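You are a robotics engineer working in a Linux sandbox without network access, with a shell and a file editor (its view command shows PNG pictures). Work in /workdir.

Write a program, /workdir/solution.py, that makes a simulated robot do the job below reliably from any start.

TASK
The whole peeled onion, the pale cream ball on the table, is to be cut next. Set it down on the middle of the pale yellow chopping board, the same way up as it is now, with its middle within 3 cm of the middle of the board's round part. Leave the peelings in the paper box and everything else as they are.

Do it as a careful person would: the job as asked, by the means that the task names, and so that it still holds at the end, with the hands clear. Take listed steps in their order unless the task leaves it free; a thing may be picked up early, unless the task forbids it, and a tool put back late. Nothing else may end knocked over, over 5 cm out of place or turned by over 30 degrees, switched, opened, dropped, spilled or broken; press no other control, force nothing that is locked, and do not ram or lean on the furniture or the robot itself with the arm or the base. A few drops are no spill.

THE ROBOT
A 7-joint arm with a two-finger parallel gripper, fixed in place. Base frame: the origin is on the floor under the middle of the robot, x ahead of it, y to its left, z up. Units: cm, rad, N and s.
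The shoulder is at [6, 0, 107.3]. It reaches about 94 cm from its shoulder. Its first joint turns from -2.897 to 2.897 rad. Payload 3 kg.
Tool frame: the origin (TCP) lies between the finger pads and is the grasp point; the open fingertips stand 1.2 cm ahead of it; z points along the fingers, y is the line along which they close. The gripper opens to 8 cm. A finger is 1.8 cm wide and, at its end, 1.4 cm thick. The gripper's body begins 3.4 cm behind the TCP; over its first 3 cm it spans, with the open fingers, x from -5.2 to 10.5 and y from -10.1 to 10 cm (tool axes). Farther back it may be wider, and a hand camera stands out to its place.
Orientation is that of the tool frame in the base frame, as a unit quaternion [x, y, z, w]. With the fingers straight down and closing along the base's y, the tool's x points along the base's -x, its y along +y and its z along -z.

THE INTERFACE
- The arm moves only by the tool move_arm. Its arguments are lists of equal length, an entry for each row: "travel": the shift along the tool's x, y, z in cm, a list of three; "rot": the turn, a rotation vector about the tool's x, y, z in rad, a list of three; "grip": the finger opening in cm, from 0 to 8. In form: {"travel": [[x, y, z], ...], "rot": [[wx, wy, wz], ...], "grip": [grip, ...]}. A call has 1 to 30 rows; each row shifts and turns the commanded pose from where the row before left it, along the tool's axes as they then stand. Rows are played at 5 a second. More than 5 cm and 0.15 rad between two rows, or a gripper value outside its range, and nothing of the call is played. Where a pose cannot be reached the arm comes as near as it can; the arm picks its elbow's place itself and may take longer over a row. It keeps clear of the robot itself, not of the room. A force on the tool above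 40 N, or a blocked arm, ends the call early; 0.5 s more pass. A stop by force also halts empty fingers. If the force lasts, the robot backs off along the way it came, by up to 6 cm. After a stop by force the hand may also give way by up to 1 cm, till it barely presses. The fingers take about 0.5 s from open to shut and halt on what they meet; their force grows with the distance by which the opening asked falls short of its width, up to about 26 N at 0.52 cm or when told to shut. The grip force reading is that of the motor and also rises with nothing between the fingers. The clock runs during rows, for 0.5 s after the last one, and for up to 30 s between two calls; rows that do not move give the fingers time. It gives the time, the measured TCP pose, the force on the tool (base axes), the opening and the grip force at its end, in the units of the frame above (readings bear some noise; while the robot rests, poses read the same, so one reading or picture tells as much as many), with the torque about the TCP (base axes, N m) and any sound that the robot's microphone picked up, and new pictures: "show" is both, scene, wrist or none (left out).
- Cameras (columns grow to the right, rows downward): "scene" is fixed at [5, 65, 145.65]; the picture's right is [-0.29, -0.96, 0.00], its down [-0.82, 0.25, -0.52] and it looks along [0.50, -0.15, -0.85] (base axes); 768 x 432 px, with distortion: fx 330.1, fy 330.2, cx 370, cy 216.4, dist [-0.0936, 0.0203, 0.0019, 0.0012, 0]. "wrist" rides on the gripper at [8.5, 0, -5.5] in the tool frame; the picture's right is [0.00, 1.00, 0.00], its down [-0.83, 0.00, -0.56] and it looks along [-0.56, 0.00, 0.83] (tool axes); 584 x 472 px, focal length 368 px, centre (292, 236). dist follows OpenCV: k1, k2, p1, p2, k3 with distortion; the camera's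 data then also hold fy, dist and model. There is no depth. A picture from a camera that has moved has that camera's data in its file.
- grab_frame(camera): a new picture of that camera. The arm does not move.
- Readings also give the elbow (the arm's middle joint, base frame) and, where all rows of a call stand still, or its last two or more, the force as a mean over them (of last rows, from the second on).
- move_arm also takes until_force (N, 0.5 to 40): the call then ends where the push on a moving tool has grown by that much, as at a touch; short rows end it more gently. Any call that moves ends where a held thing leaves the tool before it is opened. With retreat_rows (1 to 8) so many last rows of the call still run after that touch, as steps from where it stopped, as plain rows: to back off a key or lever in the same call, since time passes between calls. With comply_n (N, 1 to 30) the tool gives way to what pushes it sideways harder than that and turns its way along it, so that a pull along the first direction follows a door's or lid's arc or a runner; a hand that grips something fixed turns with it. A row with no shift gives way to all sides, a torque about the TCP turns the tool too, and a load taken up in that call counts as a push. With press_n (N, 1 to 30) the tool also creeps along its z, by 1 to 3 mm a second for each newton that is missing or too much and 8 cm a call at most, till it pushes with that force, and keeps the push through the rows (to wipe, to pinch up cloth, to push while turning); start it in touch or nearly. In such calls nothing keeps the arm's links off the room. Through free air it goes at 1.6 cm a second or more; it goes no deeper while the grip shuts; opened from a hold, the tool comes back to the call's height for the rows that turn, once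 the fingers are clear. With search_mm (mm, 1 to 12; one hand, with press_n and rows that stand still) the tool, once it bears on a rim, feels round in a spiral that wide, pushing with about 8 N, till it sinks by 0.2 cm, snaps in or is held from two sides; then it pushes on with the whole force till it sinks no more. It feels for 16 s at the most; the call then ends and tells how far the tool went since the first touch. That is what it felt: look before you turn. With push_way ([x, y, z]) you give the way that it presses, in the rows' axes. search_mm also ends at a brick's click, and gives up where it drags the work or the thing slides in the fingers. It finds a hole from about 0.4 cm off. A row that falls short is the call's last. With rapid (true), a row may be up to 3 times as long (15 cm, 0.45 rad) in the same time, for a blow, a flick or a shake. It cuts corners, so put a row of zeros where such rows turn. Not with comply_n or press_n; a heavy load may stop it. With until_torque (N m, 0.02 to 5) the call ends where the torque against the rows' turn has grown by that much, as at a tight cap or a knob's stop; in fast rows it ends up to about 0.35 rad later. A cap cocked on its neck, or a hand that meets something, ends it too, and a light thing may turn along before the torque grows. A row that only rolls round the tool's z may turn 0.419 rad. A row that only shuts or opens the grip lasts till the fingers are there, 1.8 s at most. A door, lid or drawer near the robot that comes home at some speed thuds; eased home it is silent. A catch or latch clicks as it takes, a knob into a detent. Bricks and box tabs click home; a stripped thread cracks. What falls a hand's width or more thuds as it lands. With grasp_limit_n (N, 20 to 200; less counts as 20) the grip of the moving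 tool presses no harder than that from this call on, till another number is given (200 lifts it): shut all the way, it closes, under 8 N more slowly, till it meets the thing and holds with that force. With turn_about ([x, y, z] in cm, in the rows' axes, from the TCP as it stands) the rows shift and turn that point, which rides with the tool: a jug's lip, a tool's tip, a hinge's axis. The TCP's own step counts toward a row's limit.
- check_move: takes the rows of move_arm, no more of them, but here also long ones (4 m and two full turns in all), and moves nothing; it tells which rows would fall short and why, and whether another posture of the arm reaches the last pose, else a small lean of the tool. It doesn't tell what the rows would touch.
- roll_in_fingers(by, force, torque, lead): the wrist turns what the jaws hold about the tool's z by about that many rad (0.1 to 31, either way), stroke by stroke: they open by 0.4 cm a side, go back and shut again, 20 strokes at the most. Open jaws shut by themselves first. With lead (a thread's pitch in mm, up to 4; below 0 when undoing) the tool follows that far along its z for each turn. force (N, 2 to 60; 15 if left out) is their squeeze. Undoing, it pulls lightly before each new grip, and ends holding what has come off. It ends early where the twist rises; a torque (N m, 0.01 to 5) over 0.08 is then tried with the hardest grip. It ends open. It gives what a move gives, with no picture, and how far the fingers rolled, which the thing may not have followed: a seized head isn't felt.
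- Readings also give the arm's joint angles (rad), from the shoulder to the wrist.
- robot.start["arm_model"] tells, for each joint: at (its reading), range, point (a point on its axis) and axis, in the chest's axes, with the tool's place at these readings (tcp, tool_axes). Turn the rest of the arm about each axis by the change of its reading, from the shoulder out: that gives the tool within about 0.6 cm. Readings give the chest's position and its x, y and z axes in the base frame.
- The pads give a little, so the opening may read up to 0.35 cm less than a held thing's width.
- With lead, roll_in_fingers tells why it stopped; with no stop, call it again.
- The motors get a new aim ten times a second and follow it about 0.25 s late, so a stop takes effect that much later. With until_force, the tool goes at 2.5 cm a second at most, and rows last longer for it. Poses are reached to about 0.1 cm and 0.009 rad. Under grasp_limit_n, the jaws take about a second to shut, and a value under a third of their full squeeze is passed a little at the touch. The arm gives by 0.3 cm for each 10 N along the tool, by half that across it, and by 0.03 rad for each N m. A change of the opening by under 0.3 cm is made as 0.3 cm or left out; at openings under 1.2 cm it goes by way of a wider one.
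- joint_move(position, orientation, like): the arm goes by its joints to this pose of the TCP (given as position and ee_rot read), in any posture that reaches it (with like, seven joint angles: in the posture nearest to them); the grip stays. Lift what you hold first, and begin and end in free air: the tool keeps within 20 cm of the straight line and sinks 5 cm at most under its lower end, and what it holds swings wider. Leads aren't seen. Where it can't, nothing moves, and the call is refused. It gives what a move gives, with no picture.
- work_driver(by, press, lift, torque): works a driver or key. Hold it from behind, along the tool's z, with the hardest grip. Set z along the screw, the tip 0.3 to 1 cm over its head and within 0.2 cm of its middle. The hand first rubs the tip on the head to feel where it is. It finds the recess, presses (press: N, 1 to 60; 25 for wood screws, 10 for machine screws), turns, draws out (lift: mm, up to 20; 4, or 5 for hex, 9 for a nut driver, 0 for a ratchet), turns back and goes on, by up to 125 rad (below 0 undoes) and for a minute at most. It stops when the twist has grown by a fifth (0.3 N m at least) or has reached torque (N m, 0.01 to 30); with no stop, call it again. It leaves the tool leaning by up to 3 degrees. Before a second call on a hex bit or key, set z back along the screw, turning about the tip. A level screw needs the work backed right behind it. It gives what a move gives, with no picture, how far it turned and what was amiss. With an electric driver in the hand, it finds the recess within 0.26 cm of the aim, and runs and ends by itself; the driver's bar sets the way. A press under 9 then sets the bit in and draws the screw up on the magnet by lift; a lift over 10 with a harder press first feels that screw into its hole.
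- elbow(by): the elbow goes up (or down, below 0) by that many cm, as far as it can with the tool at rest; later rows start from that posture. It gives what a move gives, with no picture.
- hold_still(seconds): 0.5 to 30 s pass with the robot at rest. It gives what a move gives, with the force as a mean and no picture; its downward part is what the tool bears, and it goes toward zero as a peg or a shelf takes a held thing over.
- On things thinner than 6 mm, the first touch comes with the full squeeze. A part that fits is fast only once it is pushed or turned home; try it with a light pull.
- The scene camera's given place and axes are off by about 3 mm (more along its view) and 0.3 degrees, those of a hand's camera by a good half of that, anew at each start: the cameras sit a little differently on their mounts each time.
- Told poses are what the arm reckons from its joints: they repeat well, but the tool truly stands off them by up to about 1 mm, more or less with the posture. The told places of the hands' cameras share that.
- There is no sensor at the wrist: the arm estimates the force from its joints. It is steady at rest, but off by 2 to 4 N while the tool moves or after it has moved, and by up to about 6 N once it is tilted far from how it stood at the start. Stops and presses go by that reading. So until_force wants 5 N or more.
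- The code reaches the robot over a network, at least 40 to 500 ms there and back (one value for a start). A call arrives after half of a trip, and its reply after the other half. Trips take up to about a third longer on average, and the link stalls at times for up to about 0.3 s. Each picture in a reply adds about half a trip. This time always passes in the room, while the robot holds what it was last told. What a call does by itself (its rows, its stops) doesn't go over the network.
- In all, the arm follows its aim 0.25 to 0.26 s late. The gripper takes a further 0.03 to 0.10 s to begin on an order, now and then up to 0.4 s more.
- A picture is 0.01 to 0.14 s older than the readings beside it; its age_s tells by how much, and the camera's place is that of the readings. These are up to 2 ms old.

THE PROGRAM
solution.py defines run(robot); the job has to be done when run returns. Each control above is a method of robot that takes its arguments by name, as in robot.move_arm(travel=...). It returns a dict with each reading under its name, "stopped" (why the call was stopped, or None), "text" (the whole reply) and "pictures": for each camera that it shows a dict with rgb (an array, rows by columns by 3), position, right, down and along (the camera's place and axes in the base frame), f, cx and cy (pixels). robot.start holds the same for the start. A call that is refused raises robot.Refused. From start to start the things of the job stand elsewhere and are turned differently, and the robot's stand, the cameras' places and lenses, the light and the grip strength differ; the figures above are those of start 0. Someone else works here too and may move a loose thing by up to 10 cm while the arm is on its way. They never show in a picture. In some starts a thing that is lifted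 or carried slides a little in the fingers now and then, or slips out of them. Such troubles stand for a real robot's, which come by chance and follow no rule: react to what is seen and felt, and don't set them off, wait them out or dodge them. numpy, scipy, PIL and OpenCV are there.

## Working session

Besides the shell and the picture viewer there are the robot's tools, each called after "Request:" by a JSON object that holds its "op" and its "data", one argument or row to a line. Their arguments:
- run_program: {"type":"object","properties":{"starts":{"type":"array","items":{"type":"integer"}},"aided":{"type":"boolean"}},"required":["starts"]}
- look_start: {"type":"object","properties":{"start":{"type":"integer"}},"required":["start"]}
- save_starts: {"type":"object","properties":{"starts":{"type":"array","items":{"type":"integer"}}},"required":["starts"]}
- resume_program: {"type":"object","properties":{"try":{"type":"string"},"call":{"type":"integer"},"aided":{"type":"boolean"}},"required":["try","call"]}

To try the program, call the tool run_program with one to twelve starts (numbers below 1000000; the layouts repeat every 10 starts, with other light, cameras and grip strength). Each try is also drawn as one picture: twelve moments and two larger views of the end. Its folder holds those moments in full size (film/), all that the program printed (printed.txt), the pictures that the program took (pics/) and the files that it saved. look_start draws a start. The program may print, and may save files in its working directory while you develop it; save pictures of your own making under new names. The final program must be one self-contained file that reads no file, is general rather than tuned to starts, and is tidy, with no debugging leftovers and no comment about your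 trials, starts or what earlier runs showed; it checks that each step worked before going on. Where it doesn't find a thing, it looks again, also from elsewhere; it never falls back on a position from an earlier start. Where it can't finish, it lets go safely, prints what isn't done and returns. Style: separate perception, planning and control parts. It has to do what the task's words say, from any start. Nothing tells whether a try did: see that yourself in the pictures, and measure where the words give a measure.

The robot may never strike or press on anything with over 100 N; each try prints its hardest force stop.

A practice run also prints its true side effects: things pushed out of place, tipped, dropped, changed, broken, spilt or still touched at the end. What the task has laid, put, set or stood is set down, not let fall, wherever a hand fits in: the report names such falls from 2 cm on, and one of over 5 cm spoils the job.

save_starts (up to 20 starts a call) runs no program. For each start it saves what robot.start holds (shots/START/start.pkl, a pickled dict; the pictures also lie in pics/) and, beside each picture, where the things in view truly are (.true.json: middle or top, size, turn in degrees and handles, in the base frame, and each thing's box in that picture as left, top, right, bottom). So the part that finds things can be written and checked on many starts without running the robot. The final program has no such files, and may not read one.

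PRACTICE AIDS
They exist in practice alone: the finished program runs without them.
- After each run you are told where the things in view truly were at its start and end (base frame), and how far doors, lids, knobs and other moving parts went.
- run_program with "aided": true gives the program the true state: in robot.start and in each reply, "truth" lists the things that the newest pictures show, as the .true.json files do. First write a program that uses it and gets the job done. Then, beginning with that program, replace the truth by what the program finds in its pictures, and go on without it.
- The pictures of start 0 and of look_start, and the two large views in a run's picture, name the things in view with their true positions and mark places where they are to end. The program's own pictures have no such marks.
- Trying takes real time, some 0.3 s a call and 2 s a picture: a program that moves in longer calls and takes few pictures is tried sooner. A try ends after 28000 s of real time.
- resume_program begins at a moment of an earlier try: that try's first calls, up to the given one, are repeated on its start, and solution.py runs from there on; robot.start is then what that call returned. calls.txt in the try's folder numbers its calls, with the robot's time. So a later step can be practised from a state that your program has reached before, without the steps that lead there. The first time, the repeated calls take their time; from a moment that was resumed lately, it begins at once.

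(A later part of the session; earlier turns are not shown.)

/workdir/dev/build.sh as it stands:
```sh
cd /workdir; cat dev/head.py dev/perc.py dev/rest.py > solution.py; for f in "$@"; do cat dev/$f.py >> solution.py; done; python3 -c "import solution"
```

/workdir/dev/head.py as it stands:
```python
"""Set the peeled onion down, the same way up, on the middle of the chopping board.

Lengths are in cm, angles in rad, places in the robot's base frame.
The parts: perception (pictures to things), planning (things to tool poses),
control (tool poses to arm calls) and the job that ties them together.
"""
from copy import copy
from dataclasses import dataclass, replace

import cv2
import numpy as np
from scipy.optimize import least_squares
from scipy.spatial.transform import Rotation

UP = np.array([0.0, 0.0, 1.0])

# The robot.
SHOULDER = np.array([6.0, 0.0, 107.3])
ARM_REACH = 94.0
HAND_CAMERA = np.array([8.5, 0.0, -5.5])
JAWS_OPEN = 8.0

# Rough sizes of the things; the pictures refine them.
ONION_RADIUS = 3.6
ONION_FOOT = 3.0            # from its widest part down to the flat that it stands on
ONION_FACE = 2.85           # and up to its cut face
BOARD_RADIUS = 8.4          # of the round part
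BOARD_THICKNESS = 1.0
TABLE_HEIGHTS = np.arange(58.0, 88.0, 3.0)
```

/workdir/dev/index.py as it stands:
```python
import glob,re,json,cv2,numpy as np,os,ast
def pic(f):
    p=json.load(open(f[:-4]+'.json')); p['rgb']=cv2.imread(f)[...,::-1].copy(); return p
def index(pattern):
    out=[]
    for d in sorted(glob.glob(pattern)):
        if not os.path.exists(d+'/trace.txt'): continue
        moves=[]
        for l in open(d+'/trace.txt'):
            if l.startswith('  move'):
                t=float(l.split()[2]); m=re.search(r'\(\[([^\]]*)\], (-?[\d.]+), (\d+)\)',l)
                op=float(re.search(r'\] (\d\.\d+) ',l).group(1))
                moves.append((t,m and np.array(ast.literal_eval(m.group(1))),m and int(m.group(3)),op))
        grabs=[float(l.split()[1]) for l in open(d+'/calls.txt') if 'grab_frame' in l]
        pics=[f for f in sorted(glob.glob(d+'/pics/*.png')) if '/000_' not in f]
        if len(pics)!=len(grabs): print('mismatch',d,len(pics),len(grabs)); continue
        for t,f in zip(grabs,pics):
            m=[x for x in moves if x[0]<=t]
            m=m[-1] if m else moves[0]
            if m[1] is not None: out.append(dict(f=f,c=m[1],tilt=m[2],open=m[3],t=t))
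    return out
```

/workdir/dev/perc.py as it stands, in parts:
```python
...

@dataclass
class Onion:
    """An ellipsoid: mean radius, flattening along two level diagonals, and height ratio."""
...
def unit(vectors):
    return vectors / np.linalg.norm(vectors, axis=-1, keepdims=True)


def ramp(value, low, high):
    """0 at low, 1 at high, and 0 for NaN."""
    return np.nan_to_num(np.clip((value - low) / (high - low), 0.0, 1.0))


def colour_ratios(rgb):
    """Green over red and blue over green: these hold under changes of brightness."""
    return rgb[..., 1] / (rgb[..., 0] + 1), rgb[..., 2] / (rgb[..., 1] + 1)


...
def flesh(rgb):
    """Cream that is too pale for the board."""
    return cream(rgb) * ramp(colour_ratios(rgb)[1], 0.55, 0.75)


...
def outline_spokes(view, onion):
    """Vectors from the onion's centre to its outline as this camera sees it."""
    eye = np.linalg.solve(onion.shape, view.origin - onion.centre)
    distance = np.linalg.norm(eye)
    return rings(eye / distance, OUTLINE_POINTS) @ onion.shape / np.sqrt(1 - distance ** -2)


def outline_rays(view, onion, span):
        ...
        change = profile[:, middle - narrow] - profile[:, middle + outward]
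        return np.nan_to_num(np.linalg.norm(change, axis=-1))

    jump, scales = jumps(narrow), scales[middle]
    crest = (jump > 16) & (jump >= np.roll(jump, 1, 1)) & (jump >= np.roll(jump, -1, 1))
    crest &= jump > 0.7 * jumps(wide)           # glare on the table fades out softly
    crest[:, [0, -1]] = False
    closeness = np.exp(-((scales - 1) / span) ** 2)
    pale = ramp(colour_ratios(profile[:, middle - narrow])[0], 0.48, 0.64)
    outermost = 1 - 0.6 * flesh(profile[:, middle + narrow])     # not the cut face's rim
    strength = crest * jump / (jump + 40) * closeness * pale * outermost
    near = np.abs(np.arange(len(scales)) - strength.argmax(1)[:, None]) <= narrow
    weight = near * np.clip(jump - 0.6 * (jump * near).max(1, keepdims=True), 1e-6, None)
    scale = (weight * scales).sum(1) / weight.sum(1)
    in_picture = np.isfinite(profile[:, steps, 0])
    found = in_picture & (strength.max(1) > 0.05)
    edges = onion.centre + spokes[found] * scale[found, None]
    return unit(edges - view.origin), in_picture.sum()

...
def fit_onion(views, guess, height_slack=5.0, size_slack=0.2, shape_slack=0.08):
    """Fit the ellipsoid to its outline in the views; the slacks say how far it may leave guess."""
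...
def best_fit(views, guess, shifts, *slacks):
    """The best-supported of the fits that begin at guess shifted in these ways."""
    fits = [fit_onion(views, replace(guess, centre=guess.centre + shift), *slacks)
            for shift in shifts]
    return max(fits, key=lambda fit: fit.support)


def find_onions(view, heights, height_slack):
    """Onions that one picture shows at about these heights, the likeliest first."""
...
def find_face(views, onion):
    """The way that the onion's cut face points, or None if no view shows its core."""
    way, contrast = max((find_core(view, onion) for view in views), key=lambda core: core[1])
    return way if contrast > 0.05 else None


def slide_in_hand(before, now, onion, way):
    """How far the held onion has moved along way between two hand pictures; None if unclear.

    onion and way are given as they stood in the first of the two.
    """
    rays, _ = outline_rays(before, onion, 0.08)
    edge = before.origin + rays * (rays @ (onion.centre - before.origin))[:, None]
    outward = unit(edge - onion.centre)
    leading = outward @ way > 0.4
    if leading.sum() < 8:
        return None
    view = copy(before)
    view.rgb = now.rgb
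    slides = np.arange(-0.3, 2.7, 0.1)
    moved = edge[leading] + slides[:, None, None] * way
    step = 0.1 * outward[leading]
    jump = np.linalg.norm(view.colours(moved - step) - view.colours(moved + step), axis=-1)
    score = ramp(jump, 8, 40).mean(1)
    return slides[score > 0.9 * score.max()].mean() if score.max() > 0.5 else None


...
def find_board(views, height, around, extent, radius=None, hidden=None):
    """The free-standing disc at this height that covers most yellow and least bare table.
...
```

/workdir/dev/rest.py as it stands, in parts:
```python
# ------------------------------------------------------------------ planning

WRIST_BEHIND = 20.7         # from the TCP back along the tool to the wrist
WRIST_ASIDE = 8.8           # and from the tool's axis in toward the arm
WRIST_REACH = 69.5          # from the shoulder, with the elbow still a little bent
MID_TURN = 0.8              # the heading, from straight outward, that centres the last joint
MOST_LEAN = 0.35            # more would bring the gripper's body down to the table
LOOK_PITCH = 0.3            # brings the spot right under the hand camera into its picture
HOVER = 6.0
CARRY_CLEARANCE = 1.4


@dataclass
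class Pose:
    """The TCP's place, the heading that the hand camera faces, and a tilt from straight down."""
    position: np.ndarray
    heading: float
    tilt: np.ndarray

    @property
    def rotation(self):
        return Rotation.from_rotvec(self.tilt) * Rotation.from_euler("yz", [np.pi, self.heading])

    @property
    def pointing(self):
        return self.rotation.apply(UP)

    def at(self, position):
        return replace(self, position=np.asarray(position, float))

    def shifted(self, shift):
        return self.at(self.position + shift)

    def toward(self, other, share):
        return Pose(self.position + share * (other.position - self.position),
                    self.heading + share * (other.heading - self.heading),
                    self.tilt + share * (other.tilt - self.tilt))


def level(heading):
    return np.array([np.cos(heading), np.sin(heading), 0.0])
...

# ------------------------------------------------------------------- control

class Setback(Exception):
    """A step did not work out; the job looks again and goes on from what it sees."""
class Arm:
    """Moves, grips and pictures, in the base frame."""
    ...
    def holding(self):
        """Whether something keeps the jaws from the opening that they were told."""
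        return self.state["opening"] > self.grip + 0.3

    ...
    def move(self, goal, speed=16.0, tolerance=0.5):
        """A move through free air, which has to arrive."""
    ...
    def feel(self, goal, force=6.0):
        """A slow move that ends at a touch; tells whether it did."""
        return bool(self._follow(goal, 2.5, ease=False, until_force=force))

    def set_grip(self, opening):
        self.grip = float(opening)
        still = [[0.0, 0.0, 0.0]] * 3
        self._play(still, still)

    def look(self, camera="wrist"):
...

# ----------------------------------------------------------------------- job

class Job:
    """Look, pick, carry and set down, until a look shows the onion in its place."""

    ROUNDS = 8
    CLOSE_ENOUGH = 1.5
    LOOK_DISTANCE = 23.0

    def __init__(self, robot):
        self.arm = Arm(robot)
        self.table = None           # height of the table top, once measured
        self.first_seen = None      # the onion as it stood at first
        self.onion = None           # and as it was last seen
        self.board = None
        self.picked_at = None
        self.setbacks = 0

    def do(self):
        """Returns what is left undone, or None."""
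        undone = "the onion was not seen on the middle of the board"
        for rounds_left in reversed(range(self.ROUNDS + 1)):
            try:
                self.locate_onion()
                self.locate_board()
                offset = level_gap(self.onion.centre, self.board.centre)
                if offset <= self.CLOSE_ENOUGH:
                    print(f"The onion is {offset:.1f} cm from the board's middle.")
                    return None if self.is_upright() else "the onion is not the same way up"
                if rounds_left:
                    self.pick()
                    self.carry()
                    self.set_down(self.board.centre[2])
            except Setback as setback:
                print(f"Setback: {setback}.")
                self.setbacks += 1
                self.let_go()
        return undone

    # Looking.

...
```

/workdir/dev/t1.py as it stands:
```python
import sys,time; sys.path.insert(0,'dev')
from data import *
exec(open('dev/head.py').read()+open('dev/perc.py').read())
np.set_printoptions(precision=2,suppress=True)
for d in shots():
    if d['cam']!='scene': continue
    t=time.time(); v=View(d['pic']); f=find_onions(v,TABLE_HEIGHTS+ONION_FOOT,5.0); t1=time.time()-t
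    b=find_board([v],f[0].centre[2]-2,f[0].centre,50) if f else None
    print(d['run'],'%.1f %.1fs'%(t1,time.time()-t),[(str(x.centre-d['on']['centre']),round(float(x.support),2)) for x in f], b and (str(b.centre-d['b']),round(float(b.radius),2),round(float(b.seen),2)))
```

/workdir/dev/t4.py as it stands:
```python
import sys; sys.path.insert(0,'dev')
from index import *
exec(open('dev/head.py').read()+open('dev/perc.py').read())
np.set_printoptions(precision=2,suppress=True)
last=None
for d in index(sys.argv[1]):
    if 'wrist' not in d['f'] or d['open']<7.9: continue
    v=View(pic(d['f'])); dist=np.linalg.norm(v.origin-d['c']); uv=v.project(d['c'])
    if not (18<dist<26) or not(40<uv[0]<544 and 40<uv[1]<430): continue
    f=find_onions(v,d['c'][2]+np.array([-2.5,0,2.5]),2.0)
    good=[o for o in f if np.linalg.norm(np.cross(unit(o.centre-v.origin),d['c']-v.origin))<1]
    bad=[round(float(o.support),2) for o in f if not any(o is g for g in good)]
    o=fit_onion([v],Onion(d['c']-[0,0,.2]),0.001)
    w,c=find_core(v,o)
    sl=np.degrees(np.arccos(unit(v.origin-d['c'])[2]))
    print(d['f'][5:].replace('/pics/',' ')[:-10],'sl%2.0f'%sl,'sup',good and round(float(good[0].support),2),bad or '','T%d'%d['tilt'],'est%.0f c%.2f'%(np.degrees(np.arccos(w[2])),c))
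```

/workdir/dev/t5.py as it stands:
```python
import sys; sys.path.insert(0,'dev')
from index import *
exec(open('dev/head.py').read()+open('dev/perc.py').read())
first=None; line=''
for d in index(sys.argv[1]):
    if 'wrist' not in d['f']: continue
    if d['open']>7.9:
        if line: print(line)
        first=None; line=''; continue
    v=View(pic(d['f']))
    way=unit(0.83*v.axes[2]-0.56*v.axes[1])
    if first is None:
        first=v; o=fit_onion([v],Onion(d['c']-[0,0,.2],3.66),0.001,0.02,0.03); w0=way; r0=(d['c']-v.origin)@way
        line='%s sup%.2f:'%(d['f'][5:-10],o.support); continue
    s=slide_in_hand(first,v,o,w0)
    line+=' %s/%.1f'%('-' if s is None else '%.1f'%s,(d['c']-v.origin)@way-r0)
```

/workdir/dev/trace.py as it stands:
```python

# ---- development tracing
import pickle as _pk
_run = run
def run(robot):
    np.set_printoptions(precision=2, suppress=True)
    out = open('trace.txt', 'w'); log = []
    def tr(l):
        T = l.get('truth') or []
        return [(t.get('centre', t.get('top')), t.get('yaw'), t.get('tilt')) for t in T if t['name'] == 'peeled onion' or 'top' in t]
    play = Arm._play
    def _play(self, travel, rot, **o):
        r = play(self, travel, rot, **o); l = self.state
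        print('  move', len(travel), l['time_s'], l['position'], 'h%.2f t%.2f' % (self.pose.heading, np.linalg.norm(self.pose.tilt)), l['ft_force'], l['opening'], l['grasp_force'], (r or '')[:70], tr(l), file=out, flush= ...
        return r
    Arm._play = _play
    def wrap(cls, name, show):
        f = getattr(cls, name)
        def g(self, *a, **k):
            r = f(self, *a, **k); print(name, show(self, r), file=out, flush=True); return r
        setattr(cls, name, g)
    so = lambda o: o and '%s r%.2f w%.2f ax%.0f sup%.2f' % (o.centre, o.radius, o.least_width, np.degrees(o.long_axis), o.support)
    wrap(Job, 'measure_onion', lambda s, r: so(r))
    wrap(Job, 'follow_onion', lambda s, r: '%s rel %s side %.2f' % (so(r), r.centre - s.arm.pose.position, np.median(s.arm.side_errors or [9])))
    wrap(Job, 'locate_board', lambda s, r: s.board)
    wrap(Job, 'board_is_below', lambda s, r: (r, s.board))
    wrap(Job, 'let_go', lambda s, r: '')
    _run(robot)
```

View /tmp/a.png

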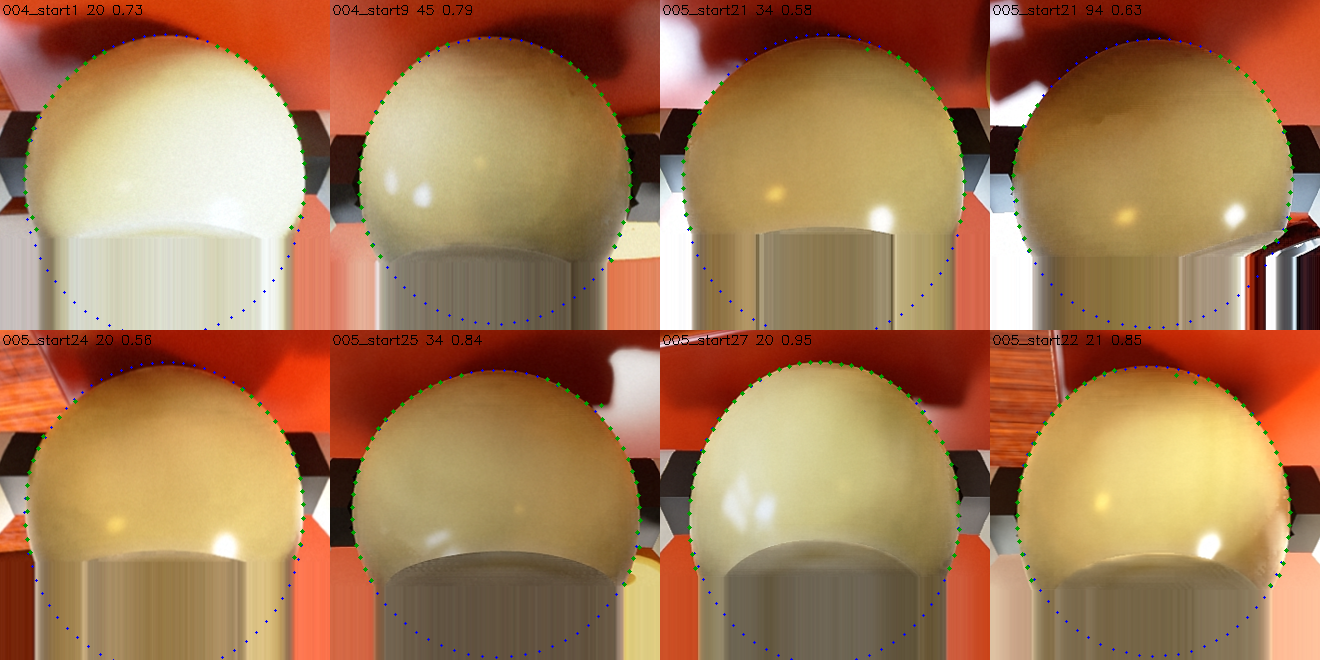

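```bash
cd /workdir; python3 - <<'E'
s=open('/workdir/dev/perc.py').read()
s=s.replace('''    pale = ramp(colour_ratios(profile[:, middle - narrow])[0], 0.48, 0.64)
    outermost = 1 - 0.6 * flesh(profile[:, middle + narrow])     # not the cut face's rim
''','''    inside, outside = profile[:, middle - narrow], profile[:, middle + narrow]
    green = colour_ratios(inside)[0]
    pale = np.maximum(ramp(green, 0.48, 0.64), ramp(green - colour_ratios(outside)[0], 0.1, 0.25))
    outermost = 1 - 0.6 * flesh(outside)        # rather than the rim of the cut face
''')
open('/workdir/dev/perc.py','w').write(s)
E
python3 dev/t5.py 'runs/00[45]_*' | sed 's/-0.0/0.0/g'; python3 dev/t4.py 'runs/00[45]_*' > /tmp/o.txt; grep -E "sup 0\.[0-8]|sup \[|\[0\.([7-9])" /tmp/o.txt; python3 dev/t1.py | grep -o "'[^']*', [01]\.[0-9]*)" | awk '{print $NF}' | tr -d ')' | sort -r | head -26 | tr '\n' ' '
```

```text
004_start1/pics/020 sup0.93: 0.0/0.1 0.0/0.0 0.0/0.1 0.0/0.1
004_start4/pics/020 sup0.99: 0.0/0.1 0.0/0.0 -0.1/0.0 -0.1/0.0 -0.1/0.0
004_start9/pics/021 sup0.98: 0.0/0.1
004_start9/pics/045 sup1.00: 0.0/0.0
004_start9/pics/070 sup0.92: 0.0/-0.1 0.0/0.0 0.0/0.0
005_start20/pics/033 sup1.00: 0.0/0.0 0.0/0.0 0.0/0.0 0.0/0.0
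005_start21/pics/034 sup0.87: 0.0/0.0 -/2.3 -/2.4 -/2.4 -/2.4 -/2.4 -/2.4
005_start21/pics/094 sup0.94: 0.0/0.0 -0.1/0.1 -0.1/0.0 -0.1/0.0
005_start21/pics/136 sup0.94: 0.0/0.0
005_start21/pics/158 sup1.00: 0.0/0.0 0.0/0.0 0.0/0.0
005_start21/pics/187 sup1.00: 0.0/0.0 0.0/0.1
005_start21/pics/210 sup0.91: 0.0/0.1 0.4/0.3
005_start22/pics/021 sup1.00: 0.0/0.0 0.0/0.0 0.0/0.0 0.0/0.0 0.0/0.0
005_start23/pics/020 sup0.97: 0.0/0.0 0.0/0.0 0.1/0.1 0.1/0.1
005_start24/pics/020 sup0.87: 0.0/0.0 0.0/0.0 -0.1/0.0 -0.1/0.1 -0.1/0.1
005_start25/pics/034 sup0.98: 0.0/0.0 0.0/0.1 0.0/0.1 0.0/0.1
005_start26/pics/034 sup0.91: 0.0/0.0 0.0/0.1 0.0/0.1 0.0/0.1 0.0/0.1
005_start27/pics/020 sup0.95: 0.0/0.1 0.3/0.1 0.3/0.1 0.1/0.3 0.1/0.3
005_start28/pics/020 sup0.98: 0.0/0.1 0.0/0.1 0.0/0.1 0.0/0.1
005_start29/pics/021 sup0.91: 0.0/0.0 0.0/0.1 0.0/0.1 0.0/0.1
005_start21 199 sl29 sup 1.0 [0.73] T41 est37 c0.52
005_start21 222 sl28 sup 0.81 [0.55, 0.54] T61 est65 c-0.00
005_start21 226 sl30 sup 1.0 [0.71] T61 est53 c0.47
005_start23 006 sl28 sup 0.92 [0.75] T0 est20 c-0.00
005_start25 013 sl55 sup 0.88 [0.56] T0 est7 c0.20
005_start26 006 sl27 sup 0.67 [0.68] T0 est13 c0.12
005_start26 007 sl27 sup 0.69 [0.63] T0 est3 c0.16
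005_start26 021 sl30 sup 0.89 [0.6, 0.55] T0 est4 c0.28
1.0 1.0 1.0 1.0 1.0 1.0 1.0 1.0 1.0 1.0 1.0 1.0 1.0 1.0 1.0 0.99 0.97 0.97 0.92 0.86 0.68 0.68 0.64 0.62 0.62 0.62 
```

```bash
cd /workdir; python3 - <<'E'
s=open('/workdir/dev/perc.py').read()
old=s[s.index('def slide_in_hand'):s.index('@dataclass\nclass Board')]
new='''def slide_in_hand(before, now, onion, way):
    """How far the held onion has moved along way between two hand pictures; None if unclear.

    onion and way are given as they stood in the first of the two.
    """
    view = copy(before)
    view.rgb = now.rgb
    slides, scores = np.arange(-0.4, 2.8, 0.1), []
    for slide in slides:
        slid = replace(onion, centre=onion.centre + slide * way)
        spokes = outline_spokes(view, slid)
        spokes = spokes[unit(spokes) @ way > 0.3]
        colours = view.colours(slid.centre + spokes[:, None] * np.linspace(0.95, 1.05, 7)[:, None])
        jump = np.linalg.norm(colours[:, 2:] - colours[:, :-2], axis=-1).max(1)
        scores.append(ramp(jump, 8, 30).mean() if len(spokes) else 0.0)
    scores = np.array(scores)
    return slides[scores > 0.9 * scores.max()].mean() if scores.max() > 0.55 else None


'''
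s=s.replace(old,new)
open('/workdir/dev/perc.py','w').write(s)
E
sed 's/return slides\[scores > 0.9 \* scores.max()\].mean() if scores.max() > 0.55 else None/return slides[scores > 0.9 * scores.max()].mean(), scores.max()/' dev/perc.py > /tmp/perc.py; sed -e 's#dev/perc.py#/tmp/perc.py#' -e "s#'-' if s is None else '%.1f'%s#'%.1f(%.1f)'%s#" dev/t5.py > /tmp/t5.py; python3 /tmp/t5.py 'runs/00[45]_*' | sed 's/-0.0/0.0/g'
```

```text
004_start1/pics/020 sup0.93: 0.0(1.0)/0.1 0.0(1.0)/0.0 -0.1(1.0)/0.1 -0.1(1.0)/0.1
004_start4/pics/020 sup0.99: 0.0(1.0)/0.1 0.0(1.0)/0.0 -0.1(0.9)/0.0 -0.1(0.9)/0.0 -0.1(0.9)/0.0
004_start9/pics/021 sup0.98: 0.0(1.0)/0.1
004_start9/pics/045 sup1.00: 0.0(1.0)/0.0
004_start9/pics/070 sup0.92: -0.1(1.0)/-0.1 0.0(1.0)/0.0 0.0(1.0)/0.0
005_start20/pics/033 sup1.00: 0.0(1.0)/0.0 -0.1(1.0)/0.0 0.0(1.0)/0.0 0.0(1.0)/0.0
005_start21/pics/034 sup0.87: 0.0(1.0)/0.0 1.6(0.2)/2.3 2.6(0.2)/2.4 1.2(0.2)/2.4 2.5(0.2)/2.4 2.6(0.3)/2.4 2.7(0.2)/2.4
005_start21/pics/094 sup0.94: -0.1(1.0)/0.0 -0.1(0.9)/0.1 -0.1(0.9)/0.0 -0.1(0.9)/0.0
005_start21/pics/136 sup0.94: 0.0(1.0)/0.0
005_start21/pics/158 sup1.00: 0.0(1.0)/0.0 0.0(1.0)/0.0 0.0(1.0)/0.0
005_start21/pics/187 sup1.00: 0.0(1.0)/0.0 0.0(1.0)/0.1
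005_start21/pics/210 sup0.91: 0.0(1.0)/0.1 0.5(1.0)/0.3
005_start22/pics/021 sup1.00: 0.0(1.0)/0.0 -0.1(1.0)/0.0 0.0(1.0)/0.0 0.0(1.0)/0.0 0.0(1.0)/0.0
005_start23/pics/020 sup0.97: -0.1(1.0)/0.0 -0.1(1.0)/0.0 0.0(0.9)/0.1 0.0(1.0)/0.1
005_start24/pics/020 sup0.87: -0.1(1.0)/0.0 -0.1(1.0)/0.0 -0.1(1.0)/0.0 -0.1(1.0)/0.1 -0.1(1.0)/0.1
005_start25/pics/034 sup0.98: 0.0(1.0)/0.0 0.0(1.0)/0.1 0.0(0.9)/0.1 0.0(0.9)/0.1
005_start26/pics/034 sup0.91: -0.1(1.0)/0.0 -0.1(1.0)/0.1 -0.1(1.0)/0.1 -0.1(1.0)/0.1 -0.1(1.0)/0.1
005_start27/pics/020 sup0.95: 0.0(1.0)/0.1 0.3(1.0)/0.1 0.3(1.0)/0.1 0.1(1.0)/0.3 0.1(1.0)/0.3
005_start28/pics/020 sup0.98: 0.0(1.0)/0.1 0.0(1.0)/0.1 0.0(1.0)/0.1 0.0(1.0)/0.1
005_start29/pics/021 sup0.91: 0.0(1.0)/0.0 0.0(1.0)/0.1 0.0(1.0)/0.1 0.0(1.0)/0.1
```

```bash
cd /workdir; python3 - <<'E'
old=open('/workdir/dev/rest_v1.py').read()
control=old[old.index('# ------------------------------------------------------------------- control'):old.index('# ----------------------------------------------------------------------- job')]
planning='''# ------------------------------------------------------------------ planning

WRIST_BEHIND = 20.7         # from the TCP back along the tool to the wrist
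WRIST_ASIDE = 8.8           # and from the tool's axis in toward the arm
WRIST_REACH = 69.5          # from the shoulder, with the elbow still a little bent
MID_TURN = 0.8              # the heading, from straight outward, that centres the last joint
MOST_TURN = 2.6             # either way from there
MOST_LEAN = 0.35            # more would bring the gripper's body down to the table,
MOST_PITCH = 0.8            # unless the hand camera is on the high side
LOOK_PITCH = 0.3            # brings the spot right under the hand camera into its picture
HOVER = 6.0
CARRY_CLEARANCE = 1.4


@dataclass
class Pose:
    """The TCP's place, the heading that the hand camera faces, and a tilt from straight down."""
    position: np.ndarray
    heading: float
    tilt: np.ndarray

    @property
    def rotation(self):
        return Rotation.from_rotvec(self.tilt) * Rotation.from_euler("yz", [np.pi, self.heading])

    @property
    def pointing(self):
        return self.rotation.apply([0.0, 0.0, 1.0])

    @property
    def closing(self):
        return self.rotation.apply([0.0, 1.0, 0.0])

    def at(self, position):
        return replace(self, position=np.asarray(position, float))

    def shifted(self, shift):
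        return self.at(self.position + shift)

    def toward(self, other, share):
        return Pose(self.position + share * (other.position - self.position),
                    self.heading + share * (other.heading - self.heading),
                    self.tilt + share * (other.tilt - self.tilt))


def level(heading):
    return np.array([np.cos(heading), np.sin(heading), 0.0])


def bearing(place):
    return np.arctan2(place[1] - SHOULDER[1], place[0] - SHOULDER[0])


def level_gap(one, other):
    return np.linalg.norm((one - other)[:2])


def nearest_angle(angle, wanted, period):
    return angle + period * np.round((wanted - angle) / period)


def pitched(position, heading, pitch):
    """A pose that is tilted about the closing line, with the hand camera on the high side."""
    return Pose(position, heading, pitch * np.cross(UP, level(heading)))


def overreach(pose):
    """By how much the pose lies beyond the arm's easy reach."""
    hand = pose.position - WRIST_BEHIND * pose.pointing - SHOULDER
    along = hand @ pose.pointing
    across = np.linalg.norm(hand - along * pose.pointing) - WRIST_ASIDE
    return max(np.hypot(along, across) - WRIST_REACH, 0.0)


def within_reach(pose):
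    """The pose, shifted away from the robot or toward it as far as it takes to reach it."""
    outward = level(bearing(pose.position))
    pose = pose.shifted(max(38.0 - level_gap(pose.position, SHOULDER), 0.0) * outward)
    while overreach(pose) > 0 and level_gap(pose.position, SHOULDER) > 38.0:
        pose = pose.shifted(-0.5 * outward)
    return pose


def look_pose(target, distance, slant, turn):
    """The pose from which the hand camera sees target at this slant, facing turn off outward."""
    heading = bearing(target) + turn
    hand = pitched(target, heading, LOOK_PITCH)
    eye = target + distance * (np.cos(slant) * UP - np.sin(slant) * level(heading))
    return hand.at(eye - hand.rotation.apply(HAND_CAMERA))


def look_turn(target, distance, variant):
    """A turn for looking at target that keeps the pose in reach; variant changes the choice."""
    turns = np.roll([MID_TURN, 2 * MID_TURN, 3 * MID_TURN], -variant)
    return min(turns, key=lambda turn: overreach(look_pose(target, distance, 0.0, turn)))


def search_poses(around):
    """High views of the table round a place."""
    outward = level(bearing(around))
    aside = np.cross(UP, outward)
    spots = [around + shift for shift in (0.0, -15 * outward, 22 * aside, -22 * aside)]
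    return [look_pose(spot, 36.0, 0.3, turn) for turn in (MID_TURN, 2 * MID_TURN) for spot in spots]


def least_lean(places):
    """The smallest outward tilt of the hand with which it reaches all the places."""
    farthest = max(places, key=lambda place: level_gap(place, SHOULDER))
    axis = np.cross(level(bearing(farthest)), UP)
    for lean in np.linspace(0.0, MOST_LEAN, 15):
        if not any(overreach(Pose(place, 0.0, lean * axis)) for place in places):
            break
    return lean * axis


def plan_transfer(onion, goal):
    """The grasp across a standing onion's narrow way, and no turns: it stays as it stands."""
    middle = (bearing(onion.centre) + bearing(goal)) / 2 + MID_TURN
    hand = Pose(onion.centre, nearest_angle(onion.long_axis, middle, np.pi),
                least_lean([onion.centre, goal]))
    return hand.shifted(-(0.1 + 1.5 * np.linalg.norm(hand.tilt)) * hand.pointing), []


def plan_righting(onion, goal):
    """The grasp of a tipped onion, and the turns of the hand that bring its cut face up again.

    The hand camera goes on the side of the cut face, so pitching that side up rights the onion.
    The hand first swings round to where that pitch points the fingers away from the robot.
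    """
    tilt = least_lean([onion.centre])
    away = -Rotation.from_rotvec(-tilt).apply(onion.face)
    middle = bearing(onion.centre) + MID_TURN
    turn = nearest_angle(np.arctan2(away[1], away[0]) - middle, 0.0, 2 * np.pi)
    hand = Pose(onion.centre, middle + np.clip(turn, -MOST_TURN, MOST_TURN), tilt)
    swung = replace(hand, heading=min(bearing(onion.centre), bearing(goal)) + 2.9)
    wanted = min(np.arccos(np.clip(-hand.pointing @ onion.face, -1.0, 1.0)), MOST_PITCH)
    righted = min((pitched(goal, swung.heading, pitch)
                   for pitch in np.linspace(wanted, MOST_PITCH, 15)), key=overreach)
    return hand.shifted(-0.6 * hand.pointing), [swung, righted]


def carry_stops(start, board):
    """Where to check the hold on the way to the board's middle: often, across its edge."""
    way = start - board.centre
    distance = level_gap(start, board.centre)
    gaps = board.radius + np.array([18.0, 6.5, 4.0, 1.5, -1.5])
    return [board.centre + way * gap / distance for gap in gaps[gaps < distance - 0.5]] \\
        + [board.centre]


'''
job='''# ----------------------------------------------------------------------- job

@dataclass
class Hold:
    """Hand, onion, hand picture and opening as they were when the jaws had shut."""
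    hand: Pose
    onion: Onion
    view: View
    opening: float
    slide: float = 0.0          # how far the onion has since moved toward the fingertips

    def offset(self, hand):
        """From the TCP to the onion's centre, with the hand turned like this."""
        turn = hand.rotation * self.hand.rotation.inv()
        return turn.apply(self.onion.centre - self.hand.position) + self.slide * hand.pointing


class Job:
    """Look, pick, carry and set down, until a look shows the onion in its place."""

    ROUNDS = 14
    CLOSE_ENOUGH = 1.5
    TIPPED = 0.3
    ONION_DISTANCE = 23.0
    BOARD_DISTANCE = 31.0

    def __init__(self, robot):
        self.arm = Arm(robot)
        self.table = None           # height of the table top, once measured
        self.face_was_up = False
        self.onion = None           # where it was last seen or held
        self.board = None
        self.hold = None            # while the onion is firmly held
        self.setbacks = 0

    def do(self):
        """Returns what is left undone, or None."""
        undone = None
        for rounds_left in reversed(range(self.ROUNDS + 1)):
            try:
                self.locate_onion()
                self.locate_board()
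                undone = self.what_is_amiss()
                if undone is None or rounds_left == 0:
                    break
                self.carry(self.pick())
                self.set_down(self.board.centre[2])
            except Setback as setback:
                undone = f"the onion is not confirmed on the board, as {setback}"
                print(f"Setback: {setback}.")
                self.setbacks += 1
                self.let_go()
        return undone

    def what_is_amiss(self):
        offset = level_gap(self.onion.centre, self.board.centre)
        if self.is_tipped():
            return "the onion is not the same way up as it was"
        if offset > self.CLOSE_ENOUGH:
            return f"the onion is {offset:.1f} cm from the board's middle"
        print(f"The onion stands {offset:.1f} cm from the board's middle.")
        if self.onion.face is None:
            print("Its cut face could not be made out, so its way up is not confirmed.")
        return None

    def is_tipped(self):
        return self.face_was_up and self.onion.tilt > self.TIPPED

    # Looking.

    def go_look(self, pose):
        self.rise()
        self.arm.move(within_reach(pose), tolerance=np.inf)
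        return self.arm.look()

    def rise(self):
        """Draw the open hand back until it is clear of what stands on the table."""
        if self.table is not None:
            pose = self.arm.pose
            missing = self.table + 2 * ONION_FOOT + HOVER - pose.position[2]
            if missing > 1.0:
                clear = pose.shifted(missing * pose.pointing / pose.pointing[2])
                self.arm.move(clear, speed=8.0, tolerance=2.0)

    def sightings(self):
        """Places where the onion may be, from an ever wider search."""
        if self.onion is not None:
            yield self.onion
        scene = self.arm.look("scene")
        yield from self.likely_onions(scene)
        if self.onion is not None:
            around = self.onion.centre
        else:
            drop = scene.origin[2] - TABLE_HEIGHTS.mean() - ONION_FOOT
            around = scene.origin + scene.axes[2] * drop / max(-scene.axes[2, 2], 0.5)
            reach = np.clip(level_gap(around, SHOULDER), 55.0, 70.0)
            around = np.r_[(SHOULDER + reach * level(bearing(around)))[:2], scene.origin[2] - drop]
        for pose in search_poses(around):
            yield from self.likely_onions(self.go_look(pose))
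            yield from self.likely_onions(self.arm.look("scene"))

    def likely_onions(self, view):
        if self.table is None:
            onions = find_onions(view, TABLE_HEIGHTS + ONION_FOOT, 5.0)
        else:
            onions = find_onions(view, [self.table + ONION_FOOT + BOARD_THICKNESS / 2], 0.5)
        return [onion for onion in onions if onion.support > 0.7][:2]

    def locate_onion(self):
        for sighting in self.sightings():
            onion = self.measure_onion(sighting)
            if onion is not None:
                self.onion = onion
                if self.table is None:
                    self.table = onion.centre[2] - ONION_FOOT
                    self.face_was_up = onion.tilt < self.TIPPED
                return
        raise Setback("the onion is not to be seen")

    def measure_onion(self, sighting):
        """Bring the hand camera straight above a sighting and measure it, if it is the onion."""
        for _ in range(3):
            turn = look_turn(sighting.centre, self.ONION_DISTANCE, self.setbacks)
            top_view = self.go_look(look_pose(sighting.centre, self.ONION_DISTANCE, 0.0, turn))
            found = find_onions(top_view, sighting.centre[2] + np.array([-2.5, 0.0, 2.5]), 2.0)
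            if not found or found[0].support < 0.7:
                return None
            sighting = found[0]
            if level_gap(sighting.centre, top_view.origin) < 3.0:
                return self.size_up(sighting, top_view, turn)
        return None

    def size_up(self, sighting, top_view, turn):
        """Its outline from above; its height and cut face from as many sides as it takes."""
        views, solids = [top_view], []
        for slant, side in [(0.5, turn), (0.7, 3.2), (0.7, 1.7), (0.7, 0.1), (0.7, -1.4)]:
            views.append(self.go_look(look_pose(sighting.centre, self.ONION_DISTANCE, slant, side)))
            solids.append(best_fit([top_view, views[-1]], sighting, np.outer([0, -1.5, 1.5], UP)))
            if solids[-1].support < 0.35:
                return None
            solid = max(solids, key=lambda fit: fit.support)
            onion = fit_onion([top_view], solid, height_slack=0.001)
            onion.face = find_face(views, onion)
            if solid.support > 0.75 and onion.face is not None:
                break
        fits = solid.support > 0.5 and onion.support > 0.7 and self.is_plausible(onion)
        return onion if fits else None

    def is_plausible(self, onion):
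        if abs(onion.radius - ONION_RADIUS) > 0.4:
            return False
        return self.table is None or -1.0 < onion.centre[2] - ONION_FOOT - self.table < 2.5

    def locate_board(self):
        height = self.table + BOARD_THICKNESS
        middle = np.r_[self.onion.centre[:2], height]
        rough = self.board or find_board([self.arm.look(), self.arm.look("scene")],
                                         height, middle, 55.0)
        for wider in search_poses(middle):
            if rough is not None and rough.seen > 0.2:
                turn = look_turn(rough.centre, self.BOARD_DISTANCE, self.setbacks)
                view = self.go_look(look_pose(rough.centre, self.BOARD_DISTANCE, 0.25, turn))
                board = find_board([view], height, rough.centre, 28.0)
                if board and board.seen > 0.5 and level_gap(board.centre, rough.centre) < 4.0:
                    self.board = board
                    return
                rough = board
            else:
                views = [self.go_look(wider), self.arm.look("scene")]
                rough = find_board(views, height, middle, 55.0)
        raise Setback("the board is not to be seen")

    def refit_onion(self, view):
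        """The known onion, fitted afresh to a picture from close by."""
        return fit_onion([view], self.onion, height_slack=0.001, size_slack=0.02, shape_slack=0.003)

    # Handling.

    def pick(self):
        """Take hold of the onion; returns the turns that the hand is to make with it."""
        arm = self.arm
        plan = plan_righting if self.is_tipped() else plan_transfer
        grasp, turns = plan(self.onion, self.board.centre + ONION_FOOT * UP)
        width = self.onion.width(grasp.closing)
        if width > JAWS_OPEN - 0.2:
            raise Setback("the onion looks too wide for the jaws")
        grasp = self.line_up(grasp)
        arm.feel(grasp)
        if np.linalg.norm(arm.pose.position - grasp.position) > 0.6:
            raise Setback("the fingers did not get round the onion")
        between = self.refit_onion(arm.look())
        if between.support < 0.4 or level_gap(between.centre, self.onion.centre) > 1.0:
            raise Setback("the onion is not between the fingers")
        arm.set_grip(width - 1.2)
        if not arm.holding:
            raise Setback("the jaws closed on nothing")
        view = arm.look()
        self.hold = Hold(arm.pose, self.refit_onion(view), view, arm.opening)
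        return turns

    def line_up(self, grasp):
        """Hover over the onion until two looks in a row show it at rest between the jaws."""
        closing = grasp.closing * [1.0, 1.0, 0.0]
        before = None
        for _ in range(4):
            self.arm.move(grasp.shifted(-HOVER * grasp.pointing), speed=12.0, tolerance=0.3)
            seen = self.refit_onion(self.arm.look())
            if seen.support < 0.55 or level_gap(seen.centre, self.onion.centre) > 0.9:
                raise Setback("the onion is no longer where it was")
            if before is not None and level_gap(seen.centre, before.centre) < 0.15:
                return grasp
            shift = closing * ((seen.centre - self.onion.centre) @ closing)
            self.onion = replace(self.onion, centre=self.onion.centre + shift)
            grasp, before = grasp.shifted(shift), seen
        raise Setback("the onion does not come to rest")

    def carry(self, turns):
        """Lift the onion clear of the board, turn it as planned and bring it over the middle."""
        start = self.hold.onion.centre
        height = max(self.board.centre[2] + ONION_FOOT, start[2]) + CARRY_CLEARANCE
        for hand in [self.hold.hand] + turns:
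            self.carry_leg(hand, np.r_[start[:2], height])
        for _ in range(3):
            for stop in carry_stops(self.onion.centre, self.board):
                self.carry_leg(hand, np.r_[stop[:2], height])
            if self.board_is_below():
                return
        raise Setback("the board does not stay in place")

    def carry_leg(self, hand, centre):
        """Bring the onion's centre to a place, with the hand turned like this."""
        try:
            self.arm.move(hand.at(centre - self.hold.offset(hand)), speed=5.0, tolerance=1.0)
        finally:
            self.check_hold()

    def check_hold(self):
        """Note where the onion is now, and give up the hold if the jaws or the picture deny it."""
        arm, hold = self.arm, self.hold
        self.onion = replace(self.onion, centre=arm.pose.position + hold.offset(arm.pose))
        narrower = hold.opening - arm.opening
        slide = slide_in_hand(hold.view, arm.look(), hold.onion, hold.hand.pointing)
        if narrower > 0.12 or (narrower > 0.03 if slide is None else slide > 1.2):
            self.hold = None
            raise Setback("the onion slipped in the fingers")
        if slide is not None:
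            hold.slide = max(slide, 0.0)

    def board_is_below(self):
        """Check the board's place past the held onion, and take note if it has changed."""
        board = find_board([self.arm.look(), self.arm.look("scene")], self.board.centre[2],
                           self.board.centre, 28.0, self.board.radius, hidden=self.onion)
        if board is None or board.seen < 0.15:
            raise Setback("the board is no longer where it was")
        if level_gap(board.centre, self.board.centre) < 1.2:
            return True
        self.board = board
        return False

    def set_down(self, surface):
        """Lower the onion until the surface bears it, and only then open the jaws."""
        arm = self.arm
        start = arm.pose
        standing = surface + ONION_FOOT - self.hold.offset(start)[2]
        lowest = start.at(np.r_[start.position[:2], standing - 1.5])
        touch = np.inf
        for _ in range(4):
            if not arm.feel(lowest) and arm.holding:
                raise Setback("the onion did not touch down")
            before, touch = touch, arm.pose.position[2]
            if not arm.holding or touch < standing + 0.6 or before - touch < 0.3:
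                break
        self.onion = replace(self.onion, centre=np.r_[self.onion.centre[:2], surface + ONION_FOOT])
        self.release()

    def release(self):
        self.hold = None
        if self.arm.grip < JAWS_OPEN:
            self.arm.set_grip(JAWS_OPEN)
        self.rise()

    def let_go(self):
        """Put a firmly held onion back, lower a slipping one where it is, and clear the hand."""
        arm = self.arm
        try:
            if self.hold is not None:
                origin = self.hold.onion.centre
                self.carry_leg(arm.pose, np.r_[origin[:2], self.onion.centre[2]])
                self.set_down(origin[2] - ONION_FOOT)
        except Setback as setback:
            print(f"Setback: {setback}.")
        try:
            if arm.holding:
                arm.feel(arm.pose.shifted(-4.0 * UP))
            self.release()
        except Setback as setback:
            print(f"Setback: {setback}.")


def run(robot):
    undone = Job(robot).do()
    print(f"Not done: {undone}." if undone else "Done.")
'''
control=control.replace('''    @property
    def holding(self):''','''    @property
    def opening(self):
        return self.state["opening"]

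    @property
    def holding(self):''').replace('return self.state["opening"] > self.grip + 0.3','return self.opening > self.grip + 0.3')
open('/workdir/dev/rest.py','w').write(planning+control+job)
t='''

# ---- development tracing
_run = run
_slide = slide_in_hand
def run(robot):
    global slide_in_hand
    np.set_printoptions(precision=2, suppress=True)
    out = open('trace.txt', 'w')
    def tr(l):
        T = l.get('truth') or []
        return [(t.get('centre', t.get('top')), t.get('yaw'), t.get('tilt')) for t in T if t['name'] == 'peeled onion' or 'top' in t]
    play = Arm._play
    def _play(self, travel, rot, **o):
        r = play(self, travel, rot, **o); l = self.state
        print('  move', len(travel), l['time_s'], l['position'], 'h%.2f t%.2f' % (self.pose.heading, np.linalg.norm(self.pose.tilt)), l['ft_force'], l['opening'], l['grasp_force'], (r or '')[8:40], tr(l), file=out, flush=True)
        return r
    Arm._play = _play
    def wrap(cls, name, show):
        f = getattr(cls, name)
        def g(self, *a, **k):
            r = f(self, *a, **k); print(name, show(self, r), file=out, flush=True); return r
        setattr(cls, name, g)
    def slide_in_hand(*a):
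        r = _slide(*a); print('slide', r and round(r, 2), file=out, flush=True); return r
    so = lambda o: o and '%s r%.2f w%.2f ax%.0f sup%.2f tilt%.0f %s' % (o.centre, o.radius, 2*o.radius*(1-np.hypot(*o.oval)), np.degrees(o.long_axis), o.support, np.degrees(o.tilt), o.face)
    wrap(Job, 'measure_onion', lambda s, r: so(r))
    wrap(Job, 'refit_onion', lambda s, r: '%s sup%.2f rel %s' % (r.centre, r.support, r.centre - s.arm.pose.position))
    wrap(Job, 'locate_board', lambda s, r: '%s r%.2f seen%.2f' % (s.board.centre, s.board.radius, s.board.seen))
    wrap(Job, 'board_is_below', lambda s, r: (r, s.board.centre))
    wrap(Job, 'let_go', lambda s, r: '')
    (globals().get('dev_run') or _run)(robot)
'''
open('/workdir/dev/trace.py','w').write(t)
open('/workdir/dev/tip.py','w').write('''

def dev_run(robot):
    """Tip the onion on purpose, then let the job recover."""
    job = Job(robot); arm = job.arm
    job.locate_onion(); job.locate_board()
    rng = np.random.default_rng(int(abs(robot.start['pictures']['scene']['rgb'][::7, ::7].astype(int).sum())))
    job.pick()
    hand = job.hold.hand
    c = job.onion.centre
    mid = c + 0.35 * (job.board.centre - c) * [1, 1, 0] + 2.6 * UP
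    job.carry_leg(hand, c + 2.6 * UP)
    job.carry_leg(hand, mid)
    h = bearing(mid) + rng.uniform(1.3, 3.2)
    job.carry_leg(replace(hand, heading=h), mid)
    job.carry_leg(pitched(mid, h, 0.95), mid)
    arm.feel(arm.pose.shifted(-3 * UP))
    job.release()
    job.onion = replace(job.onion, centre=mid - 2.2 * UP)
    print(job.do())
''')
E
sh dev/build.sh trace tip
```

```text
(no output)
```

Request:
{"op": "run_program", "data": {
  "starts": [30,34,39],
  "aided": true
}}

```text
start 30: the program ran to its end; ended at 101 s after 70 calls; force stops 0; side effects: none; picture: runs/006_start30/film.png
truly, at the start (base frame, cm): peeled onion middle [37.9, 55.2, 74.9], turned 151.0 degrees; bamboo chopping board top [23.5, 70.0, 73.0], turned -135.0 degrees
truly, at the end (base frame, cm): peeled onion middle [23.2, 68.4, 75.9], turned 45.0 degrees; bamboo chopping board middle [23.5, 68.5, 72.5], turned -109.0 degrees; carrot peeling middle [27.7, 83.9, 74.3], turned -134.0 degrees; carrot peeling middle [28.9, 84.0, 74.6], turned -131.0 degrees; onion skin middle [32.3, 86.1, 75.1], turned -139.0 degrees; onion skin middle [29.8, 85.8, 74.4], turned -135.0 degrees; outer onion layer middle [26.9, 87.3, 75.1], turned -135.0 degrees; onion skin middle [25.3, 88.3, 73.7], turned -135.0 degrees; folded paper box middle [30.8, 89.4, 74.0], turned -146.0 degrees; onion end middle [36.1, 89.7, 72.6], turned -115.0 degrees; curry plate middle [0.7, 79.2, 74.2], turned -135.0 degrees; onion end middle [33.2, 94.2, 73.2], turned 65.0 degrees; spoon middle [14.1, 95.5, 72.9], turned -130.0 degrees; garlic skin middle [50.0, 88.5, 72.6], turned -125.0 degrees; garlic clove in its skin middle [51.1, 87.8, 72.7], turned -125.0 degrees; garlic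 skin middle [41.2, 98.5, 72.6], turned -55.0 degrees
The onion stands 1.3 cm from the board's middle.
None

start 34: the program ran to its end; ended at 112 s after 76 calls; force stops 0; side effects: none; picture: runs/006_start34/film.png
truly, at the start (base frame, cm): peeled onion middle [26.9, 49.0, 74.9], turned -160.0 degrees; bamboo chopping board top [20.0, 73.5, 73.0], turned -135.0 degrees
truly, at the end (base frame, cm): peeled onion middle [20.1, 73.2, 75.9], turned 32.0 degrees; bamboo chopping board middle [20.0, 72.1, 72.5], turned -109.0 degrees; carrot peeling middle [24.2, 87.4, 74.3], turned -134.0 degrees; carrot peeling middle [25.3, 87.5, 74.6], turned -131.0 degrees; onion skin middle [28.8, 89.6, 75.1], turned -139.0 degrees; onion skin middle [26.3, 89.4, 74.4], turned -135.0 degrees; outer onion layer middle [23.4, 90.8, 75.1], turned -135.0 degrees; onion skin middle [21.8, 91.9, 73.7], turned -135.0 degrees; folded paper box middle [27.3, 92.9, 74.0], turned -146.0 degrees; onion end middle [32.6, 93.3, 72.6], turned -115.0 degrees; curry plate middle [-2.8, 82.7, 74.2], turned -135.0 degrees; spoon middle [10.6, 99.0, 72.9], turned -130.0 degrees; upper handle of the garlic press middle [25.9, 112.9, 75.2], turned to -0.0 degrees (shut 0.0, open 125.0)
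truly, parts that move: upper handle of the garlic press turns from 0 (shut) to 125 (open) degrees: -0 at the start, -0 to -0 on the way, -0 at the end
Setback: the onion is no longer where it was.
The onion stands 0.1 cm from the board's middle.
None

start 39: the program ran to its end; ended at 86 s after 67 calls; force stops 0; side effects: none; picture: runs/006_start39/film.png
truly, at the start (base frame, cm): peeled onion middle [31.0, 61.2, 74.9], turned 94.0 degrees; bamboo chopping board top [20.0, 80.6, 73.0], turned -135.0 degrees
truly, at the end (base frame, cm): peeled onion middle [20.2, 80.3, 75.9], turned 164.0 degrees; bamboo chopping board middle [19.9, 79.2, 72.5], turned -109.0 degrees; carrot peeling middle [24.2, 94.5, 74.3], turned -134.0 degrees; carrot peeling middle [25.3, 94.6, 74.6], turned -131.0 degrees; onion skin middle [28.8, 96.7, 75.1], turned -139.0 degrees; onion skin middle [26.3, 96.4, 74.4], turned -135.0 degrees; outer onion layer middle [23.4, 97.9, 75.1], turned -135.0 degrees; onion skin middle [21.8, 98.9, 73.7], turned -135.0 degrees; folded paper box middle [27.3, 100.0, 74.0], turned -146.0 degrees; curry plate middle [-2.8, 89.8, 74.2], turned -135.0 degrees; spoon middle [10.6, 106.1, 72.9], turned -130.0 degrees; upper handle of the garlic press middle [25.9, 120.0, 75.2], turned to -0.0 degrees (shut 0.0, open 125.0)
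truly, parts that move: upper handle of the garlic press turns from 0 (shut) to 125 (open) degrees: -0 at the start, -0 to -0 on the way, -0 at the end
The onion stands 0.3 cm from the board's middle.
None
```

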